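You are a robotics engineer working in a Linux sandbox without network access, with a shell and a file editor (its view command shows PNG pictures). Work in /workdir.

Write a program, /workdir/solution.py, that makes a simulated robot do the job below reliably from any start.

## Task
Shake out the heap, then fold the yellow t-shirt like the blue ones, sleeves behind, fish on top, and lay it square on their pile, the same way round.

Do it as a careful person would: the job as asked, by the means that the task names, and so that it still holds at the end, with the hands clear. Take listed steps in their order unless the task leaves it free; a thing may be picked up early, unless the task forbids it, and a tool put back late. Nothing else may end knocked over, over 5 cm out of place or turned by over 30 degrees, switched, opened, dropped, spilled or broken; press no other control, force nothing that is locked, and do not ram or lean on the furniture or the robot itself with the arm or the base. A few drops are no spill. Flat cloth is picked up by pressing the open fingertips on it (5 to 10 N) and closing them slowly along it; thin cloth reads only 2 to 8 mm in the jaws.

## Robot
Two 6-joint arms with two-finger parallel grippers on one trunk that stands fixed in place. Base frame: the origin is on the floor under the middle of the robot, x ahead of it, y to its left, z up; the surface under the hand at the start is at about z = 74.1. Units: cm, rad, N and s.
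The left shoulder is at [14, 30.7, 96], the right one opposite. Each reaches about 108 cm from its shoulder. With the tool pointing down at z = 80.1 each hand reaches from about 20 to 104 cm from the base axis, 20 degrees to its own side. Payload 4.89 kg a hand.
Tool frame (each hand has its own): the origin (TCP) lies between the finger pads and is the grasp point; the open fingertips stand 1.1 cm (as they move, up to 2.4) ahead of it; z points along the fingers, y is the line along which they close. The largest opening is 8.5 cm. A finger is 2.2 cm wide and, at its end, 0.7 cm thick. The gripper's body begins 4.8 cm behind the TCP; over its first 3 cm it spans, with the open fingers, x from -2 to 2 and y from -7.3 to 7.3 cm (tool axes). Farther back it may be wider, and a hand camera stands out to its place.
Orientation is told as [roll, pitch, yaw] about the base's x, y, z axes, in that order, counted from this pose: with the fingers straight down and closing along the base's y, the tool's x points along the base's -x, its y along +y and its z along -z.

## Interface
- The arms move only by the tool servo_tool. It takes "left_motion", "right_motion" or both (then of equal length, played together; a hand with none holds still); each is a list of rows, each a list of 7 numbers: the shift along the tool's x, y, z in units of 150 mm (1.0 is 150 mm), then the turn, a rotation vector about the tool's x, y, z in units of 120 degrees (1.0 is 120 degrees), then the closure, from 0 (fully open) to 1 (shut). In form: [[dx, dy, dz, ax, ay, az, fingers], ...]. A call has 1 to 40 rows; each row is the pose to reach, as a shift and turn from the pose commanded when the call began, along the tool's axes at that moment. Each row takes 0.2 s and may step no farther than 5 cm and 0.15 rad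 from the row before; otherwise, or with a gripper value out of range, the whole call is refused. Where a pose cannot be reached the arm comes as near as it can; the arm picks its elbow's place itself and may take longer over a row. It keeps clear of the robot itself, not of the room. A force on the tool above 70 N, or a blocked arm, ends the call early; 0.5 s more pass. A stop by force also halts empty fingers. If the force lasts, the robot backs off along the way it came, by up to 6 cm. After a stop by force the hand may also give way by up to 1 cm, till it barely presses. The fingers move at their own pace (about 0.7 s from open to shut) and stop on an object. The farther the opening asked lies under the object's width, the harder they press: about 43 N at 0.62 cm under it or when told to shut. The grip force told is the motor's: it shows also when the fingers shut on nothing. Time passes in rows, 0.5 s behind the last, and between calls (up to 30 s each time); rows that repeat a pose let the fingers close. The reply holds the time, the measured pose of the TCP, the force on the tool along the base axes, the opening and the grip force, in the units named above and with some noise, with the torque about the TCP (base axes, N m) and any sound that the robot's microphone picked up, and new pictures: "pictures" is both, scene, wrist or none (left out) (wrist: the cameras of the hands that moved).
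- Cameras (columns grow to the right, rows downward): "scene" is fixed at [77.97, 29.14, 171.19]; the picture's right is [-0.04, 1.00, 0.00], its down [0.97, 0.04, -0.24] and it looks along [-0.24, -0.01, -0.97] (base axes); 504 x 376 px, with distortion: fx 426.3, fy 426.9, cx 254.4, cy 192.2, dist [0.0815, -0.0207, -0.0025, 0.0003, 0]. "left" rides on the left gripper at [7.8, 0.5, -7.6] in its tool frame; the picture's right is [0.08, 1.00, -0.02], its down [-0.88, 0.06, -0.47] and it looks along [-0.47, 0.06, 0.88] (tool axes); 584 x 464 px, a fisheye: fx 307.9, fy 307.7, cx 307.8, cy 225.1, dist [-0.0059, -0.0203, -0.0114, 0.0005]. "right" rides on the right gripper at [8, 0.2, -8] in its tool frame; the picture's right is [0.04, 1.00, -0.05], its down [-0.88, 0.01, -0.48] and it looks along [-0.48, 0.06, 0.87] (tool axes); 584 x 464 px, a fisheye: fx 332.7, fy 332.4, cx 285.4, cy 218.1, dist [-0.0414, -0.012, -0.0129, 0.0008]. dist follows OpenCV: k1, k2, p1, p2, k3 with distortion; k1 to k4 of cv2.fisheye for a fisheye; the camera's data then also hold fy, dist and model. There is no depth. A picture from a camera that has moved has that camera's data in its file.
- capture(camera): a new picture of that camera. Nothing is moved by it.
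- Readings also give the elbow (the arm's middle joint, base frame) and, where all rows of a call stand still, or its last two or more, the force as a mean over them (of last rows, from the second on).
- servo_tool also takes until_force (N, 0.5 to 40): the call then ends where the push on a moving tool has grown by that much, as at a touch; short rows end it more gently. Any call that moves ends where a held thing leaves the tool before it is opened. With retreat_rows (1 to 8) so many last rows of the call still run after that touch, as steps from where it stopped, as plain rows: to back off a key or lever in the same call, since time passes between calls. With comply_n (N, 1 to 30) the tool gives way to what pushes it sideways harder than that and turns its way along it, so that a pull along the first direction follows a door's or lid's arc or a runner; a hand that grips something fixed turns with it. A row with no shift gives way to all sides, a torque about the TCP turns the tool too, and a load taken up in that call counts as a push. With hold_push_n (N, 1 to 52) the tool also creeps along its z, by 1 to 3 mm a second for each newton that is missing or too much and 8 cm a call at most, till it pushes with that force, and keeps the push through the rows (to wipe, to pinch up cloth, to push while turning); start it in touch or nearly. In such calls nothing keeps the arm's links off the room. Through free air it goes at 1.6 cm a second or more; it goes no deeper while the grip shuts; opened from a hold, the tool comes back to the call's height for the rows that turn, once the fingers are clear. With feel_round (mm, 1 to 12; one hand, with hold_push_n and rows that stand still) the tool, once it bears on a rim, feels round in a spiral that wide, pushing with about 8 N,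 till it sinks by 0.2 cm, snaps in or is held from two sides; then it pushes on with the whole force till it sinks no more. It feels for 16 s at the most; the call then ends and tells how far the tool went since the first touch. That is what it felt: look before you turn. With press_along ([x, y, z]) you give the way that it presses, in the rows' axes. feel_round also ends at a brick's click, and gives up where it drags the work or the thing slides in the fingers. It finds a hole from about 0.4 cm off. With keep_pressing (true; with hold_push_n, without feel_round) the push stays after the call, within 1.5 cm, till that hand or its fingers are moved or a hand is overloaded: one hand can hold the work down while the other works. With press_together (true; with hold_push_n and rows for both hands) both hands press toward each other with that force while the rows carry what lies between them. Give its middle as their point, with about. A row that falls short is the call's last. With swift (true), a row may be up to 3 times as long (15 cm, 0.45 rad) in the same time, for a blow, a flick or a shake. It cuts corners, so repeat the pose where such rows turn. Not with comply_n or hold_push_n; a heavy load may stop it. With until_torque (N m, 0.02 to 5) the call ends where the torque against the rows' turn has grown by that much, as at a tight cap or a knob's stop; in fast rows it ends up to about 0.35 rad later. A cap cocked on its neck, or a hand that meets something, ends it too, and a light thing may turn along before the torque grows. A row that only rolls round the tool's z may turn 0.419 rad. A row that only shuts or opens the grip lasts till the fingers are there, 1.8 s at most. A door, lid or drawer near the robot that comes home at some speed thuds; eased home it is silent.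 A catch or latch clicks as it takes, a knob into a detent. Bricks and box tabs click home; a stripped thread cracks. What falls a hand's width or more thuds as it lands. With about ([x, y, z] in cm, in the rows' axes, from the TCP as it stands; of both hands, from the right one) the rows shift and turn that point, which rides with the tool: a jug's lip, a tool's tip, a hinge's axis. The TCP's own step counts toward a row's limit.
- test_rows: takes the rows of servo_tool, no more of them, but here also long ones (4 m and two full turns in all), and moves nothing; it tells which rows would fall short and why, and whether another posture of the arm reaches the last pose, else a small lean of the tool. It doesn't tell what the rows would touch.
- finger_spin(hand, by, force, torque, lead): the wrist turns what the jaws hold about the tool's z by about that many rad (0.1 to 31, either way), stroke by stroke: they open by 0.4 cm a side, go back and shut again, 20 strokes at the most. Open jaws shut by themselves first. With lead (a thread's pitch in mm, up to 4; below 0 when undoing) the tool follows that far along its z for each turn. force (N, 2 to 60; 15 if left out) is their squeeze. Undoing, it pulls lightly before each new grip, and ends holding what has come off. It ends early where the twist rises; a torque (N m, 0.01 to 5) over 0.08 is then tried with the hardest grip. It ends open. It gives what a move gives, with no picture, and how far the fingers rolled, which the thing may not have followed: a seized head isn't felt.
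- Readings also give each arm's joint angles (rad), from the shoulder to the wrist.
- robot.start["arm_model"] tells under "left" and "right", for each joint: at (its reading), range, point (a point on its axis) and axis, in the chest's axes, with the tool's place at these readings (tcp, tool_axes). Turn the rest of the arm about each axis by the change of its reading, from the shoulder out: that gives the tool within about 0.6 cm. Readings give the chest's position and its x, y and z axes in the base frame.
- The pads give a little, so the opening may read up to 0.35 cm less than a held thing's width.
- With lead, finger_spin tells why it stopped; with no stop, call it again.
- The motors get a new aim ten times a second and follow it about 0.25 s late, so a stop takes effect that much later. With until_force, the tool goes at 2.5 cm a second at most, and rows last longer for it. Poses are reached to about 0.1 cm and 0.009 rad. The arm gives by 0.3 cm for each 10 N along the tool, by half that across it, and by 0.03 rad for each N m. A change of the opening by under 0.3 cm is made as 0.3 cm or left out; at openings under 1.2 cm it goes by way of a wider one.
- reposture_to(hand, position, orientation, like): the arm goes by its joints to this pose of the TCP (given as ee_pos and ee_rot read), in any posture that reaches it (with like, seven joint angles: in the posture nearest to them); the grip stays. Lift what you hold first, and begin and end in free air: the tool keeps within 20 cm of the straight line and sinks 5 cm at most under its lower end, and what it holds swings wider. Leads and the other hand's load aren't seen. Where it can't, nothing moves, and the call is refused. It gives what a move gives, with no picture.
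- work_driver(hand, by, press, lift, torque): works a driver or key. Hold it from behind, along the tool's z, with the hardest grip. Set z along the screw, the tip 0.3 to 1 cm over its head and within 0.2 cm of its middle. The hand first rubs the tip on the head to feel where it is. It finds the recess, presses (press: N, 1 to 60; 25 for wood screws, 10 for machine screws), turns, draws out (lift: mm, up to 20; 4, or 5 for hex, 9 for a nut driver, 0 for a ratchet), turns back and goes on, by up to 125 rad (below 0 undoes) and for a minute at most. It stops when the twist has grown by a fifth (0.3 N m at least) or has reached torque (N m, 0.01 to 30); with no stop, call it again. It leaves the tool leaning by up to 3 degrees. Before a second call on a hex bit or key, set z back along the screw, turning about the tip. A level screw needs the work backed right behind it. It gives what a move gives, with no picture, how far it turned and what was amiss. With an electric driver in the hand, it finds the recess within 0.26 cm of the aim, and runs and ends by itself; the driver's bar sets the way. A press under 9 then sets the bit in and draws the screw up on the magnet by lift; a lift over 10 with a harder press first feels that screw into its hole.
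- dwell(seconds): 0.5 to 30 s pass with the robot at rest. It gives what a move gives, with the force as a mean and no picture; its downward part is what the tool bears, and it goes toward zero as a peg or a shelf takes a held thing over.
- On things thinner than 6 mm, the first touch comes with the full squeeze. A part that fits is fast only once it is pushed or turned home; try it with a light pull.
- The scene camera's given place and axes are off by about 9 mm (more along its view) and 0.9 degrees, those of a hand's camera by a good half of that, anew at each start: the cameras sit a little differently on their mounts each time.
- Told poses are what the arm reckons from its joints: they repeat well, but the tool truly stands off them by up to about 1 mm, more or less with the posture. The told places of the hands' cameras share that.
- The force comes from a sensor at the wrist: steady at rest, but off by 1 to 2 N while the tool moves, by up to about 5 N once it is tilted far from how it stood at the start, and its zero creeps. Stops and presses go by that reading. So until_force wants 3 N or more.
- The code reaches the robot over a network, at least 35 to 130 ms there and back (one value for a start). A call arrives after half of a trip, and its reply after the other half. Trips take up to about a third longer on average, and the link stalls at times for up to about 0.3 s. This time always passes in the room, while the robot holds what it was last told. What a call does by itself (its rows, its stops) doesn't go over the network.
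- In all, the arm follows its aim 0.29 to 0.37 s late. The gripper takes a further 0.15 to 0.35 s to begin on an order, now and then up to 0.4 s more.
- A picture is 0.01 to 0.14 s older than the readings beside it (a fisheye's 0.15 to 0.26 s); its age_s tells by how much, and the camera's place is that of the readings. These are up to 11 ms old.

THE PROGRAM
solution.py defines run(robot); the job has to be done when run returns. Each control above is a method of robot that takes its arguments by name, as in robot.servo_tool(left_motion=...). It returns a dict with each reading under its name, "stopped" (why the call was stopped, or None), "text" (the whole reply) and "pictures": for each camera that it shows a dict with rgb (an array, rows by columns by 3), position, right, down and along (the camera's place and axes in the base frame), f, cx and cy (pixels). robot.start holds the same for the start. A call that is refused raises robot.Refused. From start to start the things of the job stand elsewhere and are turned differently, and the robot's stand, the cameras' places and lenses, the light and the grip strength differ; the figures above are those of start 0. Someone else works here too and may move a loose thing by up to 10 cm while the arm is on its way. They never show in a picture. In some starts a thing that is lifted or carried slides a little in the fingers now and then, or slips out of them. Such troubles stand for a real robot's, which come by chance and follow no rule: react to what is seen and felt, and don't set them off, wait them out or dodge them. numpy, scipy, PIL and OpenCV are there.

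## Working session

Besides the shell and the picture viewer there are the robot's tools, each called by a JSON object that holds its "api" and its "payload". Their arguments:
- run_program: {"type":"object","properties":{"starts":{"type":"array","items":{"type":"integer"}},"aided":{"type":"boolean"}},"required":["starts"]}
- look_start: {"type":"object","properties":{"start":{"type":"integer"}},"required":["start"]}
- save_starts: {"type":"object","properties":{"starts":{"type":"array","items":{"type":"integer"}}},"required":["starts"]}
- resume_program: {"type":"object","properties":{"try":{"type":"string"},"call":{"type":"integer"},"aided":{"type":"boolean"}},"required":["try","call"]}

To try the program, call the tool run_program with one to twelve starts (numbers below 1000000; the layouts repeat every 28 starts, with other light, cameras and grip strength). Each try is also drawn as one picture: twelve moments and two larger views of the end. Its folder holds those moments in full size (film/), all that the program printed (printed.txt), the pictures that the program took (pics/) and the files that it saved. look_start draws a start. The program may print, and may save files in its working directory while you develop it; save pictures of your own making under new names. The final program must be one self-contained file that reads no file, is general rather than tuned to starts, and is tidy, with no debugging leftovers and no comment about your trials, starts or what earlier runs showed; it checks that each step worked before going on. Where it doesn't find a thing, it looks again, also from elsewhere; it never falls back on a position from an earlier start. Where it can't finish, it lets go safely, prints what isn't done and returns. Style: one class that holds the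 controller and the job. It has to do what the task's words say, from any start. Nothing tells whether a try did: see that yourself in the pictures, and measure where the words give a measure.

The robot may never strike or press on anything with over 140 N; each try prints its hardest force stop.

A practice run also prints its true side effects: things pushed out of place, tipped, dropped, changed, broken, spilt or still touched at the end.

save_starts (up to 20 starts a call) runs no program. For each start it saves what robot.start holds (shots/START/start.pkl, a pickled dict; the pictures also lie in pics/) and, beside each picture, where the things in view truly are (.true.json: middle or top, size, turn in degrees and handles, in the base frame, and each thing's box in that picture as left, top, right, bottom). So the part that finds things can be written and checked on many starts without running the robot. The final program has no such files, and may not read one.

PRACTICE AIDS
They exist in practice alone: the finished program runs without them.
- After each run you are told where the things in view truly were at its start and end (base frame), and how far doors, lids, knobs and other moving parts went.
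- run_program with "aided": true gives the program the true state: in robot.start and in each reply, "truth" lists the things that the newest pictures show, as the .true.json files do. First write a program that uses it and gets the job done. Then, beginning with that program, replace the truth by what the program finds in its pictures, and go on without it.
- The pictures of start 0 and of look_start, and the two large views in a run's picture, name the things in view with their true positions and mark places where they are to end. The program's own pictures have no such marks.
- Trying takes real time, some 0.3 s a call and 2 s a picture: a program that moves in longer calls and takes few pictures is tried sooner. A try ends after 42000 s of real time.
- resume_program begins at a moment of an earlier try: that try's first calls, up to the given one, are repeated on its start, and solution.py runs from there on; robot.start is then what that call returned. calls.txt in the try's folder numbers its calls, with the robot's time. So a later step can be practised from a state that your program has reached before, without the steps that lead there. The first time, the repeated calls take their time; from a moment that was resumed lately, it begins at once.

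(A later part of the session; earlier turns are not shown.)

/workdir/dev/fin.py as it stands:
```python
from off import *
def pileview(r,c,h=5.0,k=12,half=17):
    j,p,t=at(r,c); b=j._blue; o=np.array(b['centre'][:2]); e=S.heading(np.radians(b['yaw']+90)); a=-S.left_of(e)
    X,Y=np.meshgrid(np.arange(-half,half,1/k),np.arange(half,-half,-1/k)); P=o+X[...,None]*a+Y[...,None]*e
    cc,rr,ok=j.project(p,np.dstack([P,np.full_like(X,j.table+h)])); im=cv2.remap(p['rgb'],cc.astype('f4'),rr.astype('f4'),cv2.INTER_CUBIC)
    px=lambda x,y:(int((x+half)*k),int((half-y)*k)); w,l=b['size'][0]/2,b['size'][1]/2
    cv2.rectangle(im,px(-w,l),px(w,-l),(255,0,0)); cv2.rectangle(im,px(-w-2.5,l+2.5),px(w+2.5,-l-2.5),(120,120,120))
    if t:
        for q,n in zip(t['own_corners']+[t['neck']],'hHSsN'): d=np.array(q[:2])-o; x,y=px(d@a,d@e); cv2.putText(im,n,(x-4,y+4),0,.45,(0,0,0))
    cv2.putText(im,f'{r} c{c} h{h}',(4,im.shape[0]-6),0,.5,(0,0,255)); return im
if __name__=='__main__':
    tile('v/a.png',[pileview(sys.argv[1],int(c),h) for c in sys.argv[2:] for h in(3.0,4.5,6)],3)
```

```bash
cd /workdir; cat src/e_flat.py src/f_fold.py src/z_run.py
```

```text
    # ---------------------------------------------------------------- laying flat

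    def folding_place(self):
        """The frame in which the open shirt lies clear of all else, collar toward the robot, in reach of both hands."""
        scale = self.pile["length"] / FOLDED_LENGTH
        outline = resampled(both_sides(HALF_SHIRT), 2.0)
        finger_room = 1.5 * (np.abs(outline[:, 0]) > CUFF[0] - 1)
        handled = ((LEFT, [13.7, 7.0], 88.0), (RIGHT, [-14.0, -6.0], 98.0), (RIGHT, [-6.0, 37.0], 95.0))
        obstacles = cKDTree(self.obstacles)
        found = []
        for angle in np.pi - np.arange(0.0, 0.71, 0.05):
            for depth in (2.5, 3.5, 4.5, 6.0, 8.0, 10.0):
                for offset in self.pile_border() + np.arange(8.0, 36.0):
                    frame = np.array([*self.spot(0.0, offset), angle, scale])
                    frame[:2] += self.ahead * (depth - self.depth(placed(frame, outline)).min())
                    spots = placed(frame, outline)
                    room = min((self.off_pile(spots) - finger_room).min(), obstacles.query(spots)[0].min() - 5.0)
                    stretch = sum(max(0.0, distance(placed(frame, point), self.base[hand][:2]) - easy) ** 2
                                  for hand, point, easy in handled)
                    wrist_room = distance(placed(frame, [-10.0, 38.0]), self.base[LEFT][:2])
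                    crowding = 200 * max(0.0, 2.5 - room) + 2 * np.square(
                        np.maximum([7.0 - room, 6.0 - depth, 46.0 - wrist_room], 0.0)).sum()
                    found.append((stretch + crowding + 20 * (np.pi - angle) ** 2, frame))
        return min(found, key=lambda entry: entry[0])[1]

    def draw_near(self, cloth, spot):
        """The left hand drags the cloth by its edge at this spot a little toward the right arm."""
        way = -self.outward(RIGHT, spot)
        room = [by for by in np.arange(1.0, 7.1) if self.off_pile(spot + by * way) > 3 and self.depth(spot + by * way) > 1]
        if room and self.take_edge(cloth, [spot]):
            pose = self.moved(self.pose(LEFT), (room[-1] + 1.0) * way, -0.5)
            self.carry({LEFT: pose}, pace=2.0)
            self.let_go({LEFT: way})
        self.put_down()

    def lay_by_shoulders(self, cloth, frame):
        """Takes both shoulders, shakes the shirt and lays it open at the folding place; tells where it then lies."""
        goal = self.folding_place()
        up = heading(frame[2])
        roots = {}
        for hand in HANDS:
            shoulder = SHOULDER * [SIDE[hand], 1]
            roots[hand] = placed(frame, shoulder + [0.0, self.edge(cloth, frame, shoulder, [0, 1]) - 2.6])
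        grips = {hand: self.plan_grip(hand, roots[hand], -up, 4.0, (-1.4, 1.4), bearing(SIDE[hand] * left_of(up)))
                 for hand in HANDS}
        self.note("grips", grips)
        if not grips[RIGHT]:
            self.draw_near(cloth, roots[RIGHT] + 4.0 * up)
            return cloth["centre"]
        if not self.pinch(grips):
            self.put_down()
            return cloth["centre"]
        half = (distance(roots[LEFT], roots[RIGHT]) + 1.2) / 2 / goal[3]

        def station(hand, y, height):
            yaw = grips[hand]["yaw"] + wrapped(goal[2] - frame[2])
            pose = self.tips_over(placed(goal, [half * SIDE[hand], y]), height * goal[3], yaw)
            for _ in range(3):
                lean = self.within_reach(hand, pose)[0][4:6]
                pose = self.tips_over(placed(goal, [half * SIDE[hand], y]), height * goal[3], yaw, lean)
            while not self.is_clear(pose):
                pose[2] += 0.3
            return pose

        first = -8.0
        while first < 6.0 and min(self.within_reach(hand, station(hand, first, 39.0))[1] for hand in HANDS) < -0.05:
            first += 1.0
        stations = [(first, 39.0), (first + 3.0, 35.0), (20.0, 25.0), (21.5, 16.5), (34.0, 3.5), (36.5, 1.0)]
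        self.note("first", first, goal)
        if not (self.carry({hand: station(hand, 16.0, 47.0) for hand in HANDS}) and self.shake()
                and self.carry({hand: [station(hand, *place) for place in stations] for hand in HANDS})):
            return self.put_down()
        self.let_go({hand: heading(goal[2]) for hand in HANDS})
        return placed(goal, NAPE / 2)

    def flaw(self, cloth, frame):
        """By how much the worst corner of the open shirt is turned in or out of place."""
        corners = np.array([SLEEVE_TIP, HEM_CORNER])
        return cKDTree(cloth["outline"]).query(placed(frame, [*corners, *corners * [-1, 1]]))[0].max()

    def first_corner(self, cloth, top_misfit, shakes):
        """Toward which corner the next shake begins; None for the top of the heap.

        Where the shoulders show, that is the left hand's far corner, or the other one to turn the shirt onto its
        face. Where they don't, the far corners were badly chosen, and it is a near one.
        """
        if cloth["area"] < 390 or self.ground(cloth["centre"], 4.0) or shakes % 8 == 7:
            return None
        if top_misfit < (1.0 if shakes % 2 else 0.7):
            return 0.8 * self.ahead + (-1 if self.shows_fish(cloth) else 1) * self.side
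        return -2.2 * self.ahead + (1 if shakes % 3 == 1 else -1) * self.side

    def spread_out(self, near):
        """Shakes the shirt out until it lies open and face down at the folding place; gives it and its frame."""
        lays = shakes = 0
        for attempt in range(20):
            cloth = self.find_cloth(near)
            pile = self.pile_in(cloth["picture"], self.pile["centre"], 30.0, self.pile["height"])
            if pile and pile["width"] > self.pile["width"] - 1 and distance(pile["fish"], self.pile["fish"]) > 3.0:
                self.locate_pile()
            body, body_misfit = self.find_body(cloth)
            top, top_misfit = self.find_top(cloth)
            flaw = self.flaw(cloth, body)
            frame = (body if flaw < 5.0 else None) if body_misfit < 1.1 else top if top_misfit < 0.7 else None
            self.note("LOOK", attempt, lays, "body", round(body_misfit, 2), "top", round(top_misfit, 2), "flaw", round(flaw, 1), "area", round(cloth["area"]), "fish", self.shows_fish(cloth))
            if frame is None or lays == 4 or heading(frame[2]) @ self.ahead > 0 or self.shows_fish(cloth):
                near = self.shake_out(cloth, self.first_corner(cloth, top_misfit, shakes))
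                lays, shakes = 0, shakes + 1
            elif (lays and body_misfit < 0.55 + 0.15 * lays and flaw < 3.3
                  and cloth["area"] > 0.94 * OPEN_AREA * (self.pile["length"] / FOLDED_LENGTH) ** 2):
                return cloth, body
            else:
                near = self.lay_by_shoulders(cloth, frame)
                lays, shakes = lays + 1, 0
        raise RuntimeError("the yellow t-shirt could not be laid open")

    # ---------------------------------------------------------------- folding and stacking

    def turn_in(self, frame, root, goal, gap, height):
        """The left hand takes the shirt's side edge at the root and turns it over onto the back, up to the goal."""
        inward = np.sign(root[0]) * left_of(heading(frame[2]))
        grip = self.plan_grip(LEFT, placed(frame, root), inward, gap, (-1.0, 1.0))
        if self.pinch({LEFT: grip}):
            way = [self.tips_over(placed(frame, root + (goal - root) * (1 - np.cos(angle)) / 2),
                                  height + (1.2 + 0.14 * distance(root, goal)) * np.sin(angle), grip["yaw"],
                                  grip["lean"] - 0.16 * angle * inward) for angle in (0.8, 1.4, 2.0, 2.6, np.pi)]
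            if self.carry({LEFT: way}):
                self.let_go({LEFT: inward}, gap=2.5, stroke=3.5)
        self.put_down()

    def fold_flank(self, cloth, frame, side, crease):
        """Turns the lower part of a side over the crease."""
        x = self.edge(cloth, frame, [0.0, self.P["fy"]], [side, 0]) - 2.0
        self.turn_in(frame, np.array([side * x, self.P["fy"]]), np.array([side * (2 * (crease - self.P["fc"]) - x), self.P["fy2"]]), 3.2, 1.2)

    def fold_sleeve(self, cloth, frame, side, crease):
        """Turns a sleeve over the crease, so that the edge of its shoulder stays taut."""
        x, y = max((self.edge(cloth, frame, [0.0, y], [side, 0]), y) for y in np.arange(27.0, 33.0))
        root, top = np.array([x - 2.8, y]), np.array([crease - self.P["sc"], (COLLAR[1] + SHOULDER[1]) / 2])
        goal = top - min(distance(root, top), 14.6) * heading(self.P["sa"])
        self.note("sleeve", root, goal)
        self.turn_in(frame, root * [side, 1], goal * [side, 1], 4.0, 1.55 + 0.25 * side)

    def fold_sides(self, cloth, frame):
        """Folds both sides with their sleeves onto the back, which leaves a strip as wide as the pile."""
        half = self.pile["width"] / 2 / frame[3]
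        for side in (-1, 1):
            for fold, y in ((self.fold_flank, 4.0), (self.fold_sleeve, 30.0)):
                for attempt in range(3):
                    if self.edge(cloth, frame, [0.0, y], [side, 0]) < half + 2.2:
                        break
                    if attempt == 2:
                        return
                    fold(cloth, frame, side, half)
                    cloth = self.find_cloth(placed(frame, NAPE / 2))
                    self.note("EDGES", [[round(float(self.edge(cloth, frame, [0, y], [s, 0])), 1) for y in range(2, 40, 5)] for s in (-1, 1)])

    def is_strip(self, cloth, frame):
        widths = [frame[3] * sum(self.edge(cloth, frame, [0.0, y], [side, 0]) for side in (-1, 1)) for y in range(5, 38, 4)]
        return self.pile["width"] - 4.0 < min(widths) and max(widths) < self.pile["width"] + 2.2

    def take_shoulders(self, cloth, frame):
        """Both hands take the strip by its shoulders, with the folded sides. Gives the length that hangs, or None."""
        def middle(y):
            return (self.edge(cloth, frame, [0.0, y], [1, 0]) - self.edge(cloth, frame, [0.0, y], [-1, 0])) / 2

        stations = np.arange(4.0, 38.0, 3.0)
        line = np.poly1d(np.polyfit(stations, [middle(y) for y in stations], 1))
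        ends = np.percentile(unplaced(frame, cloth["spots"])[:, 1], [1.0, 99.9])
        hem, top = placed(frame, np.column_stack([line(ends), ends]))
        up, hold = unit(top - hem), self.P["hold"]
        grips = {}
        for hand in HANDS:
            splay = SIDE[hand] * left_of(up)
            grips[hand] = self.plan_grip(hand, top - hold * up - self.P["half"] * splay, -up, hold + 0.8, (-0.4, 0.4),
                                         bearing(splay), 0.6, splay)
        self.note("grips", grips)
        if not grips[RIGHT]:
            self.draw_near(cloth, top - 4.0 * up + 9.0 * left_of(up))
        return distance(top, hem) - hold if self.pinch(grips) else None

    def follow_pile(self, picture):
        """Corrects the pile's place if the picture shows its fish elsewhere; tells whether it did."""
        spots, tints, _ = self.top_view(picture, self.pile["fish"], 17.0, self.pile["height"] - LOFT - 0.7)
        fish = self.largest(self.is_red(tints))
        rim = ndimage.binary_dilation(fish, iterations=6) & ~ndimage.binary_dilation(fish, iterations=3)
        if fish.sum() < 0.7 * self.pile["print"] or self.is_blue(tints)[rim].mean() < 0.6:
            return False
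        shift = spots[fish].mean(0) - self.pile["fish"]
        self.note("follow", shift)
        if np.linalg.norm(shift) < 1.8:
            return False
        self.pile.update({key: self.pile[key] + shift for key in ("centre", "fish", "outline")})
        return True

    def hem_offset(self, pictures):
        """How far the hem of the strip that hangs over the pile has swung to the right."""
        reaches = {}
        for hand, picture in pictures.items():
            spots, tints, _ = self.top_view(picture, self.pile["centre"], 25.0, self.pile["height"] + 2.0)
            hem = self.on_pile(spots[self.largest(self.is_yellow(tints))])
            reaches[hand] = min((SIDE[hand] * hem[:, 0]).max(initial=3.0), 0.41 * self.pile["width"])
            self.note("reach", hand, (SIDE[hand] * hem[:, 0]).max(initial=3.0))
        return reaches[RIGHT] - reaches[LEFT]

    def drape(self, hang):
        """Lays the lower half of the held strip on the pile, and folds the upper half back over it, face up.

        A station tells how far along and how high the fingertips are, and how upright the cloth is at them. While it
        hangs, the fingers tip toward the shirt's back, which helps the sleeves to stay on it.
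        """
        poses = {hand: self.pose(hand) for hand in HANDS}
        tips = {hand: (pose[:3] + self.fingertips(0.0) * self.axes(pose)[:, 2])[:2] for hand, pose in poses.items()}
        half = distance(tips[LEFT], tips[RIGHT]) / 2 + 0.25
        length = self.pile["length"]
        upper = length - self.P["hold"]
        lower = hang - upper
        lead = 0.0  # how much more the left hand draws the strip, and the right one less, for it to hang plumb

        def ways(origin, along, ground, stations):
            turn = wrapped(bearing(left_of(along)) - bearing(tips[LEFT] - tips[RIGHT]))
            return {hand: [self.tips_over(origin + (by + side * lead * (1 - upright)) * along + side * half * left_of(along),
                                          ground + height + side * lead * upright, poses[hand][3] + turn,
                                          self.P["tip"] * upright * along - side * self.P["splay"] * left_of(along))
                           for by, height, upright in stations] for hand, side in SIDE.items()}

        def over_pile(*stations):
            along = self.pile["along"]
            return self.carry(ways(self.pile["centre"] - length / 2 * along, along, self.pile["height"], stations))

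        lift = ((-1.0, 9.0, 0.7), (1.0, 24.0, 1.0), (10.0, hang + 8.0, 1.0))
        if not self.carry(ways((tips[LEFT] + tips[RIGHT]) / 2, left_of(unit(tips[RIGHT] - tips[LEFT])), 0.0, lift)):
            return False
        for _ in range(3):
            if not over_pile((lower - 5.5, hang + 3.5, 1.0), (lower - 5.5, hang + 2.5, 1.0)):
                return False
            pictures = {hand: self.picture(hand) for hand in HANDS}
            offset = self.hem_offset(pictures)
            lead = np.clip(lead + offset * half / hang, -0.7, 0.7)
            self.note("plumb", offset, lead)
            if not self.follow_pile(pictures[LEFT]) and abs(offset) < 0.7:
                break
        if not over_pile((lower - 7.6, hang, 1.0), (lower - 16.0, hang - 6.0, 1.0), (-6.0, upper + 6.7, 1.0),
                         (-6.0, upper + 4.7, 1.0), (-2.0, upper - 0.3, 0.7), (0.33 * upper, 0.53 * upper, 0.35),
                         (upper - 4.0, 4.0, 0.0), (upper + 0.5, 2.0, 0.0)):
            return False
        self.let_go(dict.fromkeys(HANDS, self.pile["along"]), stroke=5.5, sink=self.P["sink"])
        return True

    def lies_square(self):
        """Whether the yellow shirt covers the pile edge to edge, with its fish where the blue one's is."""
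        cloth = self.find_cloth(self.pile["centre"], self.pile["height"] + 1.6)
        outline, rim = cloth["outline"], self.pile["outline"]
        beyond = self.off_pile(outline).max()
        short = np.percentile(cKDTree(outline).query(rim)[0], 97)
        sizes = np.ptp(self.on_pile(outline), axis=0) - np.ptp(self.on_pile(rim), axis=0)
        bare = cKDTree(outline).query(cloth["blue"])[0].max(initial=0.0)
        self.note("STACKED", dict(beyond=beyond, short=short, sizes=sizes, bare=bare, fish=len(cloth["fish"]) / self.pile["print"], off=cloth["fish"].mean(0) - self.pile["fish"]), self.robot.truth)
        return (len(cloth["fish"]) > 0.7 * self.pile["print"] and distance(cloth["fish"].mean(0), self.pile["fish"]) < 3.5
                and beyond < 1.6 and short < 2.3 and np.abs(sizes).max() < 2.0 and bare < 4.0)

    def fold_and_stack(self, cloth, frame):
        """Tells whether the open shirt has come to lie folded and square on the pile."""
        self.fold_sides(cloth, frame)
        for _ in range(3):
            self.locate_pile()
            cloth = self.find_cloth(placed(frame, NAPE / 2), 1.0)
            if not self.is_strip(cloth, frame):
                break
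            hang = self.take_shoulders(cloth, frame)
            if hang:
                return self.drape(hang) and self.lies_square()
            self.put_down()
        return False

    def run(self):
        try:
            self.survey()
            near = self.spot(28.0, self.pile_border() + 20.0)
            for _ in range(3):
                if self.fold_and_stack(*self.spread_out(near)):
                    print("The yellow t-shirt lies folded on the pile.")
                    return
                self.put_down()
            print("Not done: the yellow t-shirt does not lie neatly folded on the pile.")
        except (RuntimeError, self.robot.Refused) as trouble:
            if self.pile:
                self.put_down()
            print(f"Not done: the yellow t-shirt is not folded and stacked, as {trouble}.")


def run(robot):
    ShirtFolder(robot).run()
```

```bash
cd /workdir; cut -c1-330 runs/017_start18/log.txt | head -70; cat dev/w.py; cat dev/harness.py; cat dev/mk.sh; cat dev/x3.py
```

```text
[1] locate_pile<dev rows=11 t=196.6 real=2 | l [74.4, -1.4, 108.8] Fz 0.5 gap 8.51 | r [47.9, -50.1, 105.7] Fz 0.8 gap 8.51 
[2] pic#1 left locate_pile<dev ([[94.3, 30.0, 75.0], [91.3, 27.9, 75.3], [65.3, 46.9, 75.0], [62.4, 38.5, 75.6]], [55.6, 47.1, 74.1], 0.51)
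pile {'centre': array([75.59249878, -1.20868683]), 'along': array([0.87789533, 0.47885258]), 'height': 4.2, 'length': np.float64(22.56989476418073), 'width': np.float64(18.771005737251084), 'fish': array([74.09919117, -3.00623748]), 'print': np.int64(946), 'outline': array([[ 6.27944300e+01,  7.04508395e-01],
       [ 6.29531069e+01,  1.06902112e+00],
       [ 6.31439943e+01,  1.42030735e+00],
       [ 6.32781161e+01,  1.79656836e+00],
       [ 6.34078104e+01,  2.17407396e+00],
       [ 6.36636817e+01,  2.47828936e+00],
       [ 6.39764659e+01,  2.72725765e+00],
       [ 6.42846166e+01,  2.98216831e+00],
       [ 6.45944963e+01,  3.23482625e+00],
       [ 6.49297385e+01,  3.45221766e+00],
       [ 6.52843565e+01,  3.63721750e+00],
       [ 6.56419928e+01,  3.81637132e+00],
       [ 6.59997577e+01,  3.99526869e+00],
       [ 6.63572968e+01,  4.17461541e+00],
       [ 6.67119817e+01,  4.35948804e+00],
       [ 6.70568229e+01,  4.56212876e+00],
       [ 6.74086806e+01,  4.75187832e+00],
       [ 6.77671866e+01,  4.92893799e+00],
       [ 6.81088293e+01,  5.13674532e+00],
       [ 6.84431508e+01,  5.35635394e+00],
       [ 6.87813486e+01,  5.56981903e+00],
       [ 6.91286827e+01,  5.76816404e+00],
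       [ 6.94694912e+01,  5.97742551e+00],
       [ 6.98033790e+01,  6.19768894e+00],
       [ 7.01373602e+01,  6.41780869e+00],
       [ 7.04789461e+01,  6.62576528e+00],
       [ 7.08332421e+01,  6.81135442e+00],
       [ 7.11907535e+01,  6.99075630e+00],
       [ 7.15483122e+01,  7.17006427e+00],
       [ 7.19032447e+01,  7.35447807e+00],
       [ 7.22482042e+01,  7.55691797e+00],
       [ 7.25995918e+01,  7.74753904e+00],
       [ 7.29586679e+01,  7.92351438e+00],
       [ 7.33037533e+01,  8.12568475e+00],
       [ 7.36536561e+01,  8.31938838e+00],
       [ 7.40103248e+01,  8.50044196e+00],
       [ 7.43680554e+01,  8.67940799e+00],
       [ 7.47258266e+01,  8.85829275e+00],
       [ 7.50835976e+01,  9.03717803e+00],
       [ 7.54413630e+01,  9.21607426e+00],
       [ 7.57987905e+01,  9.39564286e+00],
       [ 7.61521028e+01,  9.58304520e+00],
       [ 7.64935064e+01,  9.79133537e+00],
       [ 7.68346246e+01,  1.00000966e+01],
       [ 7.71875528e+01,  1.01882064e+01],
       [ 7.75449468e+01,  1.03678416e+01],
       [ 7.79027203e+01,  1.05467218e+01],
       [ 7.82610660e+01,  1.07244498e+01],
       [ 7.86272707e+01,  1.08847511e+01],
       [ 7.90160212e+01,  1.09701166e+01],
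       [ 7.94116771e+01,  1.09326756e+01],
       [ 7.97814038e+01,  1.07839894e+01],
       [ 8.01234933e+01,  1.05771109e+01],
       [ 8.04539357e+01,  1.03517370e+01],
       [ 8.07674562e+01,  1.01037473e+01],
       [ 8.10609307e+01,  9.83204886e+00],
       [ 8.13520556e+01,  9.55780692e+00],
       [ 8.16628159e+01,  9.30650474e+00],
       [ 8.20102987e+01,  9.10993975e+00],
       [ 8.23754348e+01,  8.94706148e+00],
       [ 8.26994120e+01,  8.71756638e+00],
       [ 8.29311190e+01,  8.39327227e+00],
       [ 8.30612956e+01,  8.01620401e+00],
       [ 8.30984514e+01,  7.61848443e+00],
       [ 8.31276028e+01,  7.21976509e+00],
       [ 8.32181797e+01,  6.83049617e+00],
       [ 8.33114036e+01,  6.44156763e+00],
       [ 8.34160975e+01,  6.05568482e+00],
# w.py run : all pictures of a fold experiment
from fin import *
r=sys.argv[1]; ims=[]; N=440
for c in calls(r,'(?:find_cloth|inspect|drape)'):
    j,p,t=at(r,c)
    if c in calls(r,'drape'): im=cv2.resize(p['rgb'][:,70:534],(N,N))
    elif c in calls(r,'inspect'): im=np.clip(cv2.resize(p['rgb'][0:340,138:478],(N,N),interpolation=cv2.INTER_CUBIC)*(215/j.white['left']),0,255).astype('u1')
    else:
        if c+2 in calls(r,'find_cloth'): continue
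        cl=j.cloth_in(p,np.array(p['position'][:2])); m=cl['centre']
        if j.ground(m): im=cv2.resize(pileview(r,c,6.0,14,16),(N,N))
        else:
            im,px=view(j,p,m,27 if cl['area']>550 else 17,.7 if cl['area']>550 else 1.5,N); im=np.clip(im*(215/j.white[p['hand']]),0,255).astype('u1')
            if t:
                for q,l in zip(t['own_corners']+[t['neck']],'hHSsN'): x,y=px(np.array(q[:2])); cv2.putText(im,l,(int(x)-4,int(y)+4),0,.4,(0,0,0))
    cv2.putText(im,str(c),(4,14),0,.5,(0,0,255)); ims.append(im)
tile('v/a.png',ims,4)


# ================= development harness =================
import time as _time, pickle as _pickle, traceback as _tb
class _Proxy:
    def __init__(s,robot):
        s.r=robot; s.start=robot.start; s.Refused=robot.Refused; s.n=0; s.t0=_time.time(); s.f=open('log.txt','w'); s.truth=None; s.pics=0; s.job=None; s.blue=None; s.states={}; s.take(robot.start)
    def note(s,*a): print(*a,file=s.f,flush=True)
    def take(s,rep):
        s.truth=None
        for t in rep.get('truth') or []:
            if 'yellow' in t['name']: s.truth=t
            elif 'blue' in t['name'] and (s.blue is None or t['centre'][2]>s.blue['centre'][2]-.5): s.blue=t
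    def __getattr__(s,name):
        fn=getattr(s.r,name)
        def call(**kw):
            who='<'.join([f.name for f in _tb.extract_stack()[::-1] if f.name not in('call','move','carry','picture','look_from')][:2])
            if _time.time()-s.t0>globals().get('_CAP',4200): raise TimeoutError('cap')
            rep=fn(**kw); s.n+=1
            if name=='capture':
                s.take(rep); s.pics+=1; t=s.truth
                s.note(f"[{s.n}] pic#{s.pics} {kw['camera']} {who}",t and (t['own_corners'],t['neck'],t['lies_open']))
            elif 'left_ee_pos' in rep:
                s.note(f"[{s.n}] {who} rows={max([len(v) for v in kw.values() if isinstance(v,list)]+[0])} t={rep['time']} real={_time.time()-s.t0:.0f}",*[f"| {h[0]} {np.round(rep[h+'_ee_pos'],1).tolist()} Fz {rep[h+'_ft_force'][2]} gap {rep[h+'_finger_gap']}" for h in HANDS if h+'_motion' in kw],'STOP '+rep['stopped'] if rep['stopped'] else '')
                extra=[l for l in rep['text'].split('\n') if not l.startswith(('time','left_','right_','chest','left joints','right joints','stopped','stops so','pictures','truth'))]
                if extra: s.note('    TEXT',extra)
            if s.job is not None:
                s.states[s.n]=_pickle.loads(_pickle.dumps(dict({k:v for k,v in s.job.__dict__.items() if k not in('robot','reading','note')},_truth=s.truth,_blue=s.blue,_pic=s.pics if name=='capture' else None,_reading={k:v for k,v in s.job.reading.items() if k!='pictures'})))
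            return rep
        return call
def run(robot):
    p=_Proxy(robot)
    if '_STATE' in globals():
        import base64; job=Dev.__new__(Dev); job.__dict__.update({k:v for k,v in _pickle.loads(base64.b64decode(_STATE)).items() if k[0]!='_'}); job.robot=p; job.reading=robot.start
    else: job=Dev(p)
    job.note=p.note; p.job=job
    try: job.dev()
    except Exception: p.note(_tb.format_exc()); print('EXC',_tb.format_exc()[-200:])
    _pickle.dump(p.states,open('states.pkl','wb'))
#!/bin/bash
# mk.sh dev/xN.py [run call]
cd /workdir; cat src/[a-y]_*.py dev/harness.py $1 > solution.py
if [ -n "$2" ]; then python3 -c "
import pickle,base64
print('_STATE=',base64.b64encode(pickle.dumps(pickle.load(open('runs/$2/states.pkl','rb'))[$3])))" >> solution.py; fi
python3 -m py_compile solution.py; date
_CAP=5400
ShirtFolder.P=dict(fy=7.0,fy2=7.0,fc=1.1,sc=0.2,sa=0.58,hold=5.4,half=5.4,splay=0.45,sink=0.6)
class Dev(ShirtFolder):
    def __init__(s,r):
        super().__init__(r); import zlib; k=zlib.crc32(r.start['pictures']['left']['rgb'].tobytes())
        s.P=dict(s.P,**(dict(hold=5.0,half=6.3,splay=.35) if k%2 else {}),sink=(0.0,0.6)[k//2%2])
    def inspect(s,c,z=0):
        for yaw in (-1.5,1.5):
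            y=bearing(s.pile['along'])+yaw; s.look_from(LEFT,s.over(c-14*heading(y),z+13,y,0.85*heading(y)))
        s.move({LEFT:s.moved(s.pose(LEFT),rise=15)})
    def lies_square(s):
        r=super().lies_square(); s.note('ERR',r); s.inspect(s.pile['centre'],4); return r
    def dev(s):
        s.note('VARIANT',s.P['half'],s.P['sink']); s.run()
```

```bash
cd /workdir; grep -vE "^ +\[" runs/017_start18/log.txt | cut -c1-900; echo; grep -vE "^ +\[" runs/016_start18/log.txt | cut -c1-700; python3 dev/w.py 017_start18
```

```text
[1] locate_pile<dev rows=11 t=196.6 real=2 | l [74.4, -1.4, 108.8] Fz 0.5 gap 8.51 | r [47.9, -50.1, 105.7] Fz 0.8 gap 8.51 
[2] pic#1 left locate_pile<dev ([[94.3, 30.0, 75.0], [91.3, 27.9, 75.3], [65.3, 46.9, 75.0], [62.4, 38.5, 75.6]], [55.6, 47.1, 74.1], 0.51)
pile {'centre': array([75.59249878, -1.20868683]), 'along': array([0.87789533, 0.47885258]), 'height': 4.2, 'length': np.float64(22.56989476418073), 'width': np.float64(18.771005737251084), 'fish': array([74.09919117, -3.00623748]), 'print': np.int64(946), 'outline': array([[ 6.27944300e+01,  7.04508395e-01],
[3] find_cloth<dev rows=11 t=199.7 real=5 | l [77.6, 37.2, 117.7] Fz 0.6 gap 8.51 | r [48.0, -50.0, 105.7] Fz 0.2 gap 8.51 
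[4] pic#2 left find_cloth<dev ([[94.3, 30.0, 75.0], [91.3, 27.9, 75.3], [65.3, 46.9, 75.0], [62.4, 38.5, 75.6]], [55.6, 47.1, 74.1], 0.51)
ERR strip top 3.5539984646274405 centre 0.8539984646274377
grips {'left': {'root': array([62.15353414, 48.49085449]), 'sweep': array([ 0.90024031, -0.43539337]), 'gap': 6.8, 'yaw': -2.0212715137402526, 'lean': array([-0.18286521, -0.37810093]), 'thickness': 0.6, 'ground': np.float64(0.0)}, 'right': {'root': array([58.23499385, 40.38869169]), 'sweep': array([ 0.90024031, -0.43539337]), 'gap': 6.8, 'yaw': 1.1203211398495407, 'lean': array([0.18286521, 0.37810093]), 'thickness': 0.6, 'ground': np.float64(0.0)}}
[5] pinch<take_shoulders rows=22 t=205.3 real=9 | l [59.2, 50.8, 84.2] Fz 1.0 gap 6.76 | r [54.4, 41.3, 84.0] Fz 0.5 gap 6.73 
[6] pinch<take_shoulders rows=13 t=209.3 real=50 | l [62.5, 49.4, 77.9] Fz 0.2 gap 0.65 | r [57.8, 39.6, 78.0] Fz 0.4 gap 0.49 
[7] drape<dev rows=11 t=212.6 real=97 | l [71.2, 45.6, 120.6] Fz 0.3 gap 0.65 | r [66.2, 35.2, 120.7] Fz 0.6 gap 0.49 
[8] over_pile<drape rows=11 t=216.5 real=150 | l [75.3, 5.2, 119.4] Fz 0.3 gap 0.61 | r [80.7, -4.8, 119.5] Fz -0.4 gap 0.49 
[9] pic#3 left drape<dev ([[84.0, 0.7, 79.8], [84.3, 0.3, 80.3], [76.7, 4.2, 112.6], [83.5, 5.2, 112.3]], [78.2, 0.4, 117.5], 0.09)
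[10] pic#4 right drape<dev ([[84.1, 0.6, 79.8], [84.4, 0.3, 80.3], [76.7, 4.2, 112.6], [83.7, 5.0, 112.3]], [78.2, 0.4, 117.5], 0.09)
reach left 5.027945043584702
reach right 7.980871621035915
plumb 2.6681673086882416 0.3429637367795775
follow [-0.34724576 -0.50677966]
[11] over_pile<drape rows=2 t=218.0 real=172 | l [75.3, 5.1, 119.7] Fz -0.4 gap 0.61 | r [80.8, -4.9, 119.0] Fz 0.1 gap 0.49 
[12] pic#5 left drape<dev ([[83.0, 1.5, 79.7], [83.2, 1.1, 79.8], [76.6, 4.3, 112.9], [84.1, 4.3, 112.8]], [78.2, 0.4, 117.6], 0.09)
[13] pic#6 right drape<dev ([[83.0, 1.6, 79.7], [83.2, 1.2, 79.8], [76.6, 4.3, 112.9], [84.1, 4.7, 112.9]], [78.2, 0.4, 117.5], 0.09)
reach left 6.384692950724985
reach right 6.62412371389563
plumb 0.2394307631706445 0.37373994371742547
follow [-0.37316294 -0.52438765]
[14] over_pile<drape rows=17 t=222.6 real=250 | l [78.2, 6.6, 82.1] Fz 1.7 gap 0.65 | r [82.9, -3.5, 82.3] Fz 4.9 gap 0.49 
[15] let_go<drape rows=10 t=225.4 real=294 | l [83.9, 9.6, 94.1] Fz -0.6 gap 3.04 | r [88.6, -0.4, 94.1] Fz -0.6 gap 2.96 
[16] find_cloth<lies_square rows=17 t=229.6 real=303 | l [72.5, 2.2, 115.7] Fz 0.0 gap 8.51 | r [47.9, -50.0, 105.6] Fz 0.6 gap 8.51 
[17] pic#7 left find_cloth<lies_square ([[87.9, 5.3, 77.1], [86.0, 2.1, 78.1], [79.8, 6.4, 80.7], [79.6, 4.7, 79.5]], [88.8, 5.1, 78.0], 0.25)
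STACKED {'beyond': np.float64(4.735997787075803), 'short': np.float64(5.751912682582282), 'sizes': array([1.29677358, 0.63047857]), 'bare': np.float64(5.608142788106069), 'fish': np.float64(0.846723044397463), 'off': array([4.00991186, 4.0025444 ])} {'name': 'yellow t-shirt', 'centre': [78.9, 1.6, 79.5], 'corners': [[67.4, 6.3, 79.3], [72.2, -10.0, 78.8], [91.1, -3.8, 80.1], [85.2, 13.2, 78.3]], 'top_z': 82.3, 'own_corners': [[87.9, 5.3, 77.1], [86.0, 2.1, 78.1], [79.8, 6.4, 80.7], [79.6, 4.7, 79.5]], 'lies_open': 0.25, 'neck': [88.8, 5.1, 78.0]}
ERR draped top 8.55399846462744 centre 5.753998464627443
[18] inspect<dev rows=12 t=233.0 real=306 | l [68.0, 10.6, 90.7] Fz 0.9 gap 8.51 
[19] pic#8 left inspect<dev ([[87.9, 5.3, 77.1], [86.0, 2.1, 78.1], [79.8, 6.4, 80.7], [79.6, 4.7, 79.5]], [88.8, 5.1, 78.0], 0.25)
[20] inspect<dev rows=27 t=239.3 real=311 | l [81.4, -13.9, 90.8] Fz 0.1 gap 8.51 
[21] pic#9 left inspect<dev ([[87.9, 5.3, 77.1], [86.0, 2.1, 78.1], [79.8, 6.4, 80.7], [79.6, 4.7, 79.5]], [88.8, 5.1, 78.0], 0.25)
[22] inspect<dev rows=4 t=241.2 real=313 | l [81.3, -14.0, 105.8] Fz -0.7 gap 8.51 
[23] dev<run rows=27 t=247.6 real=317 | l [62.1, 40.0, 101.0] Fz 0.1 gap 0.0 | r [62.0, 10.1, 100.8] Fz -0.2 gap 0.0 
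[24] dev<run rows=2 t=248.7 real=319 | l [61.9, 31.9, 100.9] Fz -0.2 gap 0.0 | r [62.0, 18.0, 101.0] Fz -0.1 gap 0.0 
ERR 0.0 4.5 every row is in reach
ERR 0.0 3.0 every row is in reach
[27] dev<run rows=5 t=250.8 real=321 | l [71.1, 36.9, 100.9] Fz 0.5 gap 0.0 | r [53.0, 13.0, 100.9] Fz 1.1 gap 0.0 
[28] dev<run rows=2 t=251.9 real=322 | l [66.2, 30.7, 100.9] Fz 0.5 gap 0.0 | r [57.8, 19.4, 100.8] Fz 0.8 gap 0.0 
ERR -0.65 4.5 every row is in reach
ERR -0.65 3.0 every row is in reach
[31] dev<run rows=9 t=254.8 real=325 | l [54.8, 38.0, 100.8] Fz -0.2 gap 0.0 | r [69.1, 11.8, 101.0] Fz -0.6 gap 0.0 
[32] dev<run rows=2 t=256.0 real=326 | l [58.7, 31.2, 100.9] Fz -0.1 gap 0.0 | r [65.4, 18.9, 100.8] Fz -0.4 gap 0.0 
ERR 0.5 4.5 every row is in reach
ERR 0.5 3.0 every row is in reach

[1] locate_pile<dev rows=11 t=196.7 real=2 | l [74.5, -1.4, 108.8] Fz 0.7 gap 8.51 | r [48.0, -50.0, 105.7] Fz 0.9 gap 8.51 
[2] pic#1 left locate_pile<dev ([[94.3, 30.0, 75.0], [91.3, 27.9, 75.3], [65.3, 46.9, 75.0], [62.4, 38.5, 75.6]], [55.6, 47.1, 74.1], 0.51)
pile {'centre': array([75.5344696 , -1.23288918]), 'along': array([0.88235289, 0.47058832]), 'height': 4.2, 'length': np.float64(22.435293696666136), 'width': np.float64(18.717647461197227), 'fish': array([74.09514459, -3.02278245]), 'print': np.int64(947), 'outline': array([[ 6.29119406e+01,  7.73214241e-01],
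[3] find_cloth<dev rows=11 t=199.8 real=5 | l [77.5, 37.3, 117.7] Fz 0.6 gap 8.51 | r [48.0, -50.0, 105.7] Fz 0.3 gap 8.51 
[4] pic#2 left find_cloth<dev ([[94.3, 30.0, 75.0], [91.3, 27.9, 75.3], [65.3, 46.9, 75.0], [62.4, 38.5, 75.6]], [55.6, 47.1, 74.1], 0.51)
ERR strip top 3.5539984646274405 centre 0.8539984646274377
grips {'left': {'root': array([62.06972148, 49.53024415]), 'sweep': array([ 0.90014638, -0.43558753]), 'gap': 6.2, 'yaw': -2.021487201952219, 'lean': array([-0.19601439, -0.40506587]), 'thickness': 0.6, 'ground': np.float64(0.0)}, 'right': {'root': array([57.36537619, 39.80866324]), 'sweep': array([ 0.90014638, -0.43558753]), 'gap': 6.2, 'yaw': 1.1201054516375741, 'lean': array([0.19601439, 0.40506587]), 'thickness': 0.6, 'ground': np.float64(0.0)}}
[5] pinch<take_shoulders rows=22 t=205.2 real=10 | l [59.4, 51.8, 84.2] Fz 0.7 gap 6.31 | r [53.8, 40.6, 84.3] Fz 0.9 gap 6.12 
[6] pinch<take_shoulders rows=13 t=208.6 real=45 | l [62.4, 50.6, 77.9] Fz 0.4 gap 0.42 | r [56.8, 38.8, 77.9] Fz 0.2 gap 0.42 
[7] drape<dev rows=12 t=212.7 real=101 | l [71.0, 46.9, 121.1] Fz -0.2 gap 0.42 | r [65.2, 34.6, 121.0] Fz 0.6 gap 0.42 
[8] over_pile<drape rows=11 t=215.7 real=140 | l [74.8, 6.0, 119.6] Fz 0.7 gap 0.42 | r [81.3, -6.0, 119.6] Fz 0.0 gap 0.42 
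[9] pic#3 left drape<dev ([[81.9, -0.7, 79.9], [83.5, 0.1, 79.8], [76.7, 4.5, 112.9], [79.5, 8.3, 110.5]], [77.5, -0.2, 116.9], 0.09)
[10] pic#4 right drape<dev ([[81.8, 0.1, 79.8], [83.5, 0.8, 79.9], [76.8, 4.6, 112.9], [79.5, 8.5, 110.5]], [77.5, -0.1, 116.9], 0.09)
reach left 5.976470183535499
reach right 8.035294724696591
plumb 1.6977652755553638 0.2601074612143804
follow [-0.33552492 -0.4349947 ]
[11] over_pile<drape rows=2 t=218.1 real=176 | l [74.9, 6.2, 120.1] Fz -0.5 gap 0.42 | r [81.4, -5.9, 119.5] Fz -0.6 gap 0.42 
[12] pic#5 left drape<dev ([[81.2, 0.9, 79.9], [82.6, 1.6, 79.9], [76.7, 4.7, 113.2], [79.9, 8.5, 110.9]], [77.5, 0.0, 117.1], 0.08)
[13] pic#6 right drape<dev ([[81.3, 0.8, 80.0], [82.7, 1.4, 79.9], [76.7, 4.7, 113.2], [80.0, 8.5, 111.0]], [77.5, 0.0, 117.1], 0.08)
reach left 5.976470183535499
reach right 6.952941750958083
plumb 0.9764715674225846 0.4097085539020796
follow [-0.35783898 -0.54152542]
[14] over_pile<drape rows=2 t=219.6 real=199 | l [74.9, 6.1, 120.1] Fz 0.1 gap 0.42 | r [81.2, -5.9, 119.3] Fz -0.1 gap 0.42 
[15] pic#7 left drape<dev ([[80.6, 1.2, 79.9], [82.2, 1.8, 79.7], [76.6, 4.6, 113.2], [79.9, 8.5, 111.0]], [77.4, -0.1, 117.0], 0.08)
[16] pic#8 right drape<dev ([[80.9, 0.9, 79.9], [82.4, 1.6, 79.7], [76.6, 4.6, 113.2], [79.9, 8.4, 111.0]], [77.4, -0.1, 117.0], 0.08)
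reach left 5.894117269106422
reach right 6.6705887574497575
plumb 0.7764714883433355 0.5286684775418597
follow [-0.37245763 -0.53877119]
[17] over_pile<drape rows=18 t=224.4 real=278 | l [78.3, 8.0, 82.1] Fz 2.0 gap 0.42 | r [84.0, -4.5, 82.1] Fz 1.3 gap 0.42 
[18] let_go<drape rows=10 t=227.3 real=317 | l [84.0, 11.1, 94.1] Fz -0.5 gap 3.0 | r [89.7, -1.5, 94.0] Fz -0.4 gap 3.0 
[19] find_cloth<lies_square rows=17 t=231.5 real=320 | l [72.5, 2.1, 115.6] Fz 0.4 gap 8.51 | r [48.0, -49.9, 105.7] Fz 0.4 gap 8.51 
[20] pic#9 left find_cloth<lies_square ([[80.5, 3.4, 78.2], [83.2, 0.3, 79.0], [75.4, 3.7, 80.4], [75.8, 1.7, 79.7]], [85.0, 3.8, 78.2], 0.27)
STACKED {'beyond': np.float64(0.2599862786358873), 'short': np.float64(0.8060977355787402), 'sizes': array([-0.6541741 ,  0.44900972]), 'bare': np.float64(0.0), 'fish': np.float64(0.7550158394931362), 'off': array([0.56659774, 0.88639677])} {'name': 'yellow t-shirt', 'centre': [74.7, -1.3, 79.3], 'corners': [[62.0, 1.9, 79.5], [69.7, -13.7, 78.6], [88.3, -4.4, 79.3], [80.7, 11.4, 78.7]], 'top_z': 81.6, 'own_corners': [[80.5, 3.4, 78.2], [83.2, 0.3, 79.0], [75.4, 3.7, 80.4], [75.8, 1.7, 79.7]], 'lies_open': 0.27, 'neck': [85.0, 3.8, 78.2]}
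ERR draped top 7.853998464627438 centre 5.5539984646274405
[21] inspect<dev rows=12 t=234.8 real=323 | l [68.0, 10.6, 90.8] Fz 0.9 gap 8.51 
[22] pic#10 left inspect<dev ([[80.5, 3.4, 78.2], [83.2, 0.3, 79.0], [75.4, 3.7, 80.4], [75.8, 1.7, 79.7]], [85.0, 3.8, 78.2], 0.27)
[23] inspect<dev rows=27 t=241.2 real=327 | l [81.1, -14.0, 90.7] Fz -0.4 gap 8.51 
[24] pic#11 left inspect<dev ([[80.5, 3.4, 78.2], [83.2, 0.3, 79.0], [75.4, 3.7, 80.4], [75.8, 1.7, 79.7]], [85.0, 3.8, 78.2], 0.27)
[25] inspect<dev rows=4 t=242.9 real=329 | l [81.2, -14.1, 105.6] Fz -0.7 gap 8.51 
[26] dev<run rows=40 t=251.8 real=376 | l [77.0, -5.1, 85.7] Fz -0.3 gap 3.99 
[27] dev<run rows=19 t=256.4 real=406 | l [66.1, -1.6, 85.7] Fz -0.2 gap 3.99 
[28] find_cloth<lies_square rows=9 t=258.9 real=408 | l [72.5, 2.1, 115.7] Fz 0.3 gap 8.51 | r [48.0, -50.0, 105.7] Fz 0.5 gap 8.51 
[29] pic#12 left find_cloth<lies_square ([[80.5, 3.4, 78.2], [83.1, 0.3, 78.9], [75.4, 3.7, 80.4], [75.8, 1.7, 79.7]], [85.0, 3.8, 78.2], 0.27)
STACKED {'beyond': np.float64(0.31373365963360555), 'short': np.float64(0.7403706909093744), 'sizes': array([-0.51878639,  0.46374973]), 'bare': np.float64(0.0), 'fish': np.float64(0.7602956705385427), 'off': array([0.47682501, 0.95572661])} {'name': 'yellow t-shirt', 'centre': [74.7, -1.3, 79.3], 'corners': [[62.0, 1.9, 79.4], [69.7, -13.7, 78.5], [88.4, -4.5, 79.2], [80.7, 11.4, 78.6]], 'top_z': 81.4, 'own_corners': [[80.5, 3.4, 78.2], [83.1, 0.3, 78.9], [75.4, 3.7, 80.4], [75.8, 1.7, 79.7]], 'lies_open': 0.27, 'neck': [85.0, 3.8, 78.2]}
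ERR patted top 7.653998464627449 centre 5.5539984646274405
[30] dev<run rows=40 t=268.9 real=491 | l [73.2, 2.0, 81.6] Fz 2.3 gap 3.99 
[31] dev<run rows=15 t=272.8 real=530 | l [66.1, -1.8, 85.5] Fz -0.6 gap 3.99 
[32] find_cloth<lies_square rows=9 t=275.4 real=532 | l [72.6, 2.3, 115.7] Fz 0.2 gap 8.51 | r [48.0, -50.0, 105.8] Fz 0.1 gap 8.51 
[33] pic#13 left find_cloth<lies_square ([[80.5, 3.3, 78.1], [83.1, 0.3, 78.9], [75.5, 3.8, 80.3], [75.8, 1.6, 79.5]], [85.0, 3.8, 78.2], 0.28)
STACKED {'beyond': np.float64(0.3406038557755231), 'short': np.float64(0.7102779133293856), 'sizes': array([-0.27039828,  0.68040996]), 'bare': np.float64(0.0), 'fish': np.float64(0.7793030623020063), 'off': array([0.47211634, 1.14436482])} {'name': 'yellow t-shirt', 'centre': [74.7, -1.3, 79.2], 'corners': [[62.0, 1.9, 79.3], [69.6, -13.7, 78.4], [88.4, -4.6, 79.0], [80.5, 11.5, 78.4]], 'top_z': 81.3, 'own_corners': [[80.5, 3.3, 78.1], [83.1, 0.3, 78.9], [75.5, 3.8, 80.3], [75.8, 1.6, 79.5]], 'lies_open': 0.28, 'neck': [85.0, 3.8, 78.2]}
ERR patted top 7.5539984646274405 centre 5.453998464627446
[34] inspect<dev rows=12 t=278.7 real=535 | l [68.1, 10.6, 90.7] Fz 0.5 gap 8.51 
[35] pic#14 left inspect<dev ([[80.5, 3.3, 78.1], [83.1, 0.3, 78.9], [75.5, 3.8, 80.3], [75.8, 1.6, 79.5]], [85.0, 3.8, 78.2], 0.28)
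[36] inspect<dev rows=27 t=285.1 real=539 | l [81.3, -14.0, 90.8] Fz 0.1 gap 8.51 
[37] pic#15 left inspect<dev ([[80.5, 3.3, 78.1], [83.1, 0.3, 78.9], [75.5, 3.8, 80.3], [75.8, 1.6, 79.5]], [85.0, 3.8, 78.2], 0.28)
[38] inspect<dev rows=4 t=286.8 real=541 | l [81.3, -14.0, 105.8] Fz -0.2 gap 8.51 
```

View /workdir/v/a.png

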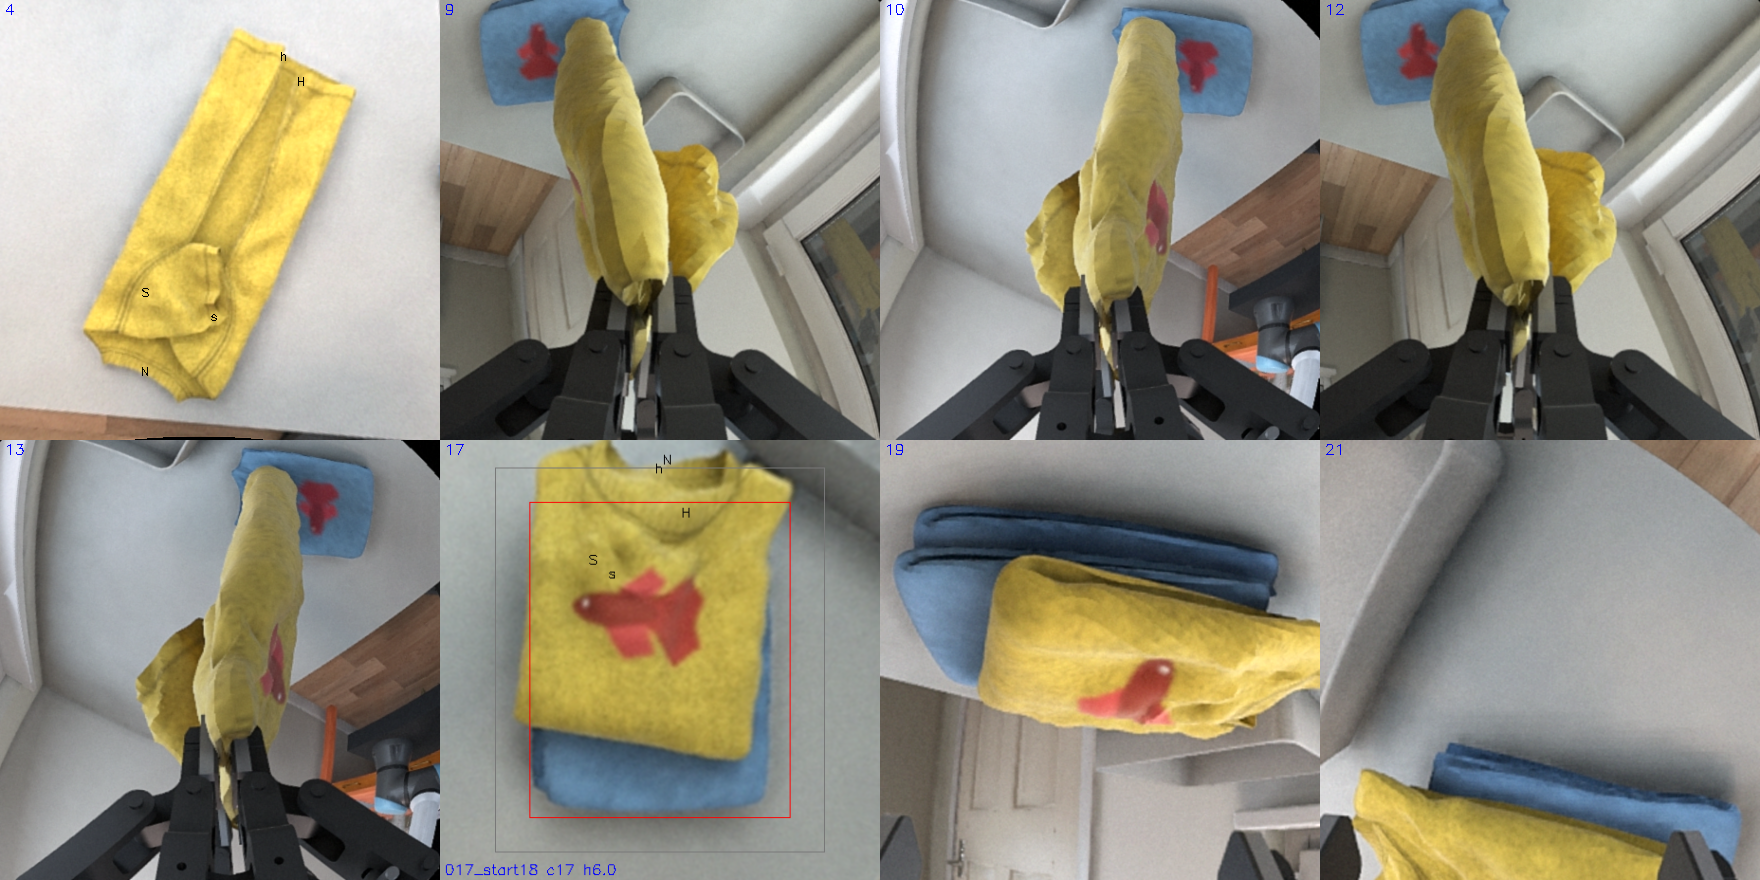

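```bash
cd /workdir; ls runs/017_start18 runs/017_start18/film; cat runs/017_start18/calls.txt | tail -32 | cut -c1-150
```

```text
runs/017_start18:
calls.txt
film
film.png
log.txt
pics
printed.txt
solution.py
states.pkl

runs/017_start18/film:
00_193s.png
01_193s.png
02_205s.png
03_205s.png
04_217s.png
05_217s.png
06_230s.png
07_230s.png
08_248s.png
09_248s.png
10_256s.png
11_256s.png
92 199.7 s servo_tool
93 199.8 s capture
94 205.3 s servo_tool
95 209.3 s servo_tool
96 212.6 s servo_tool
97 216.5 s servo_tool
98 216.6 s capture
99 216.8 s capture
100 218.0 s servo_tool
101 218.2 s capture
102 218.3 s capture
103 222.6 s servo_tool
104 225.4 s servo_tool
105 229.6 s servo_tool
106 229.7 s capture
107 233.0 s servo_tool
108 233.1 s capture
109 239.3 s servo_tool
110 239.4 s capture
111 241.2 s servo_tool
112 247.6 s servo_tool
113 248.7 s servo_tool
114 248.8 s test_rows
115 249.0 s test_rows
116 250.8 s servo_tool
117 251.9 s servo_tool
118 252.1 s test_rows
119 252.2 s test_rows
120 254.8 s servo_tool
121 256.0 s servo_tool
122 256.1 s test_rows
123 256.2 s test_rows
```

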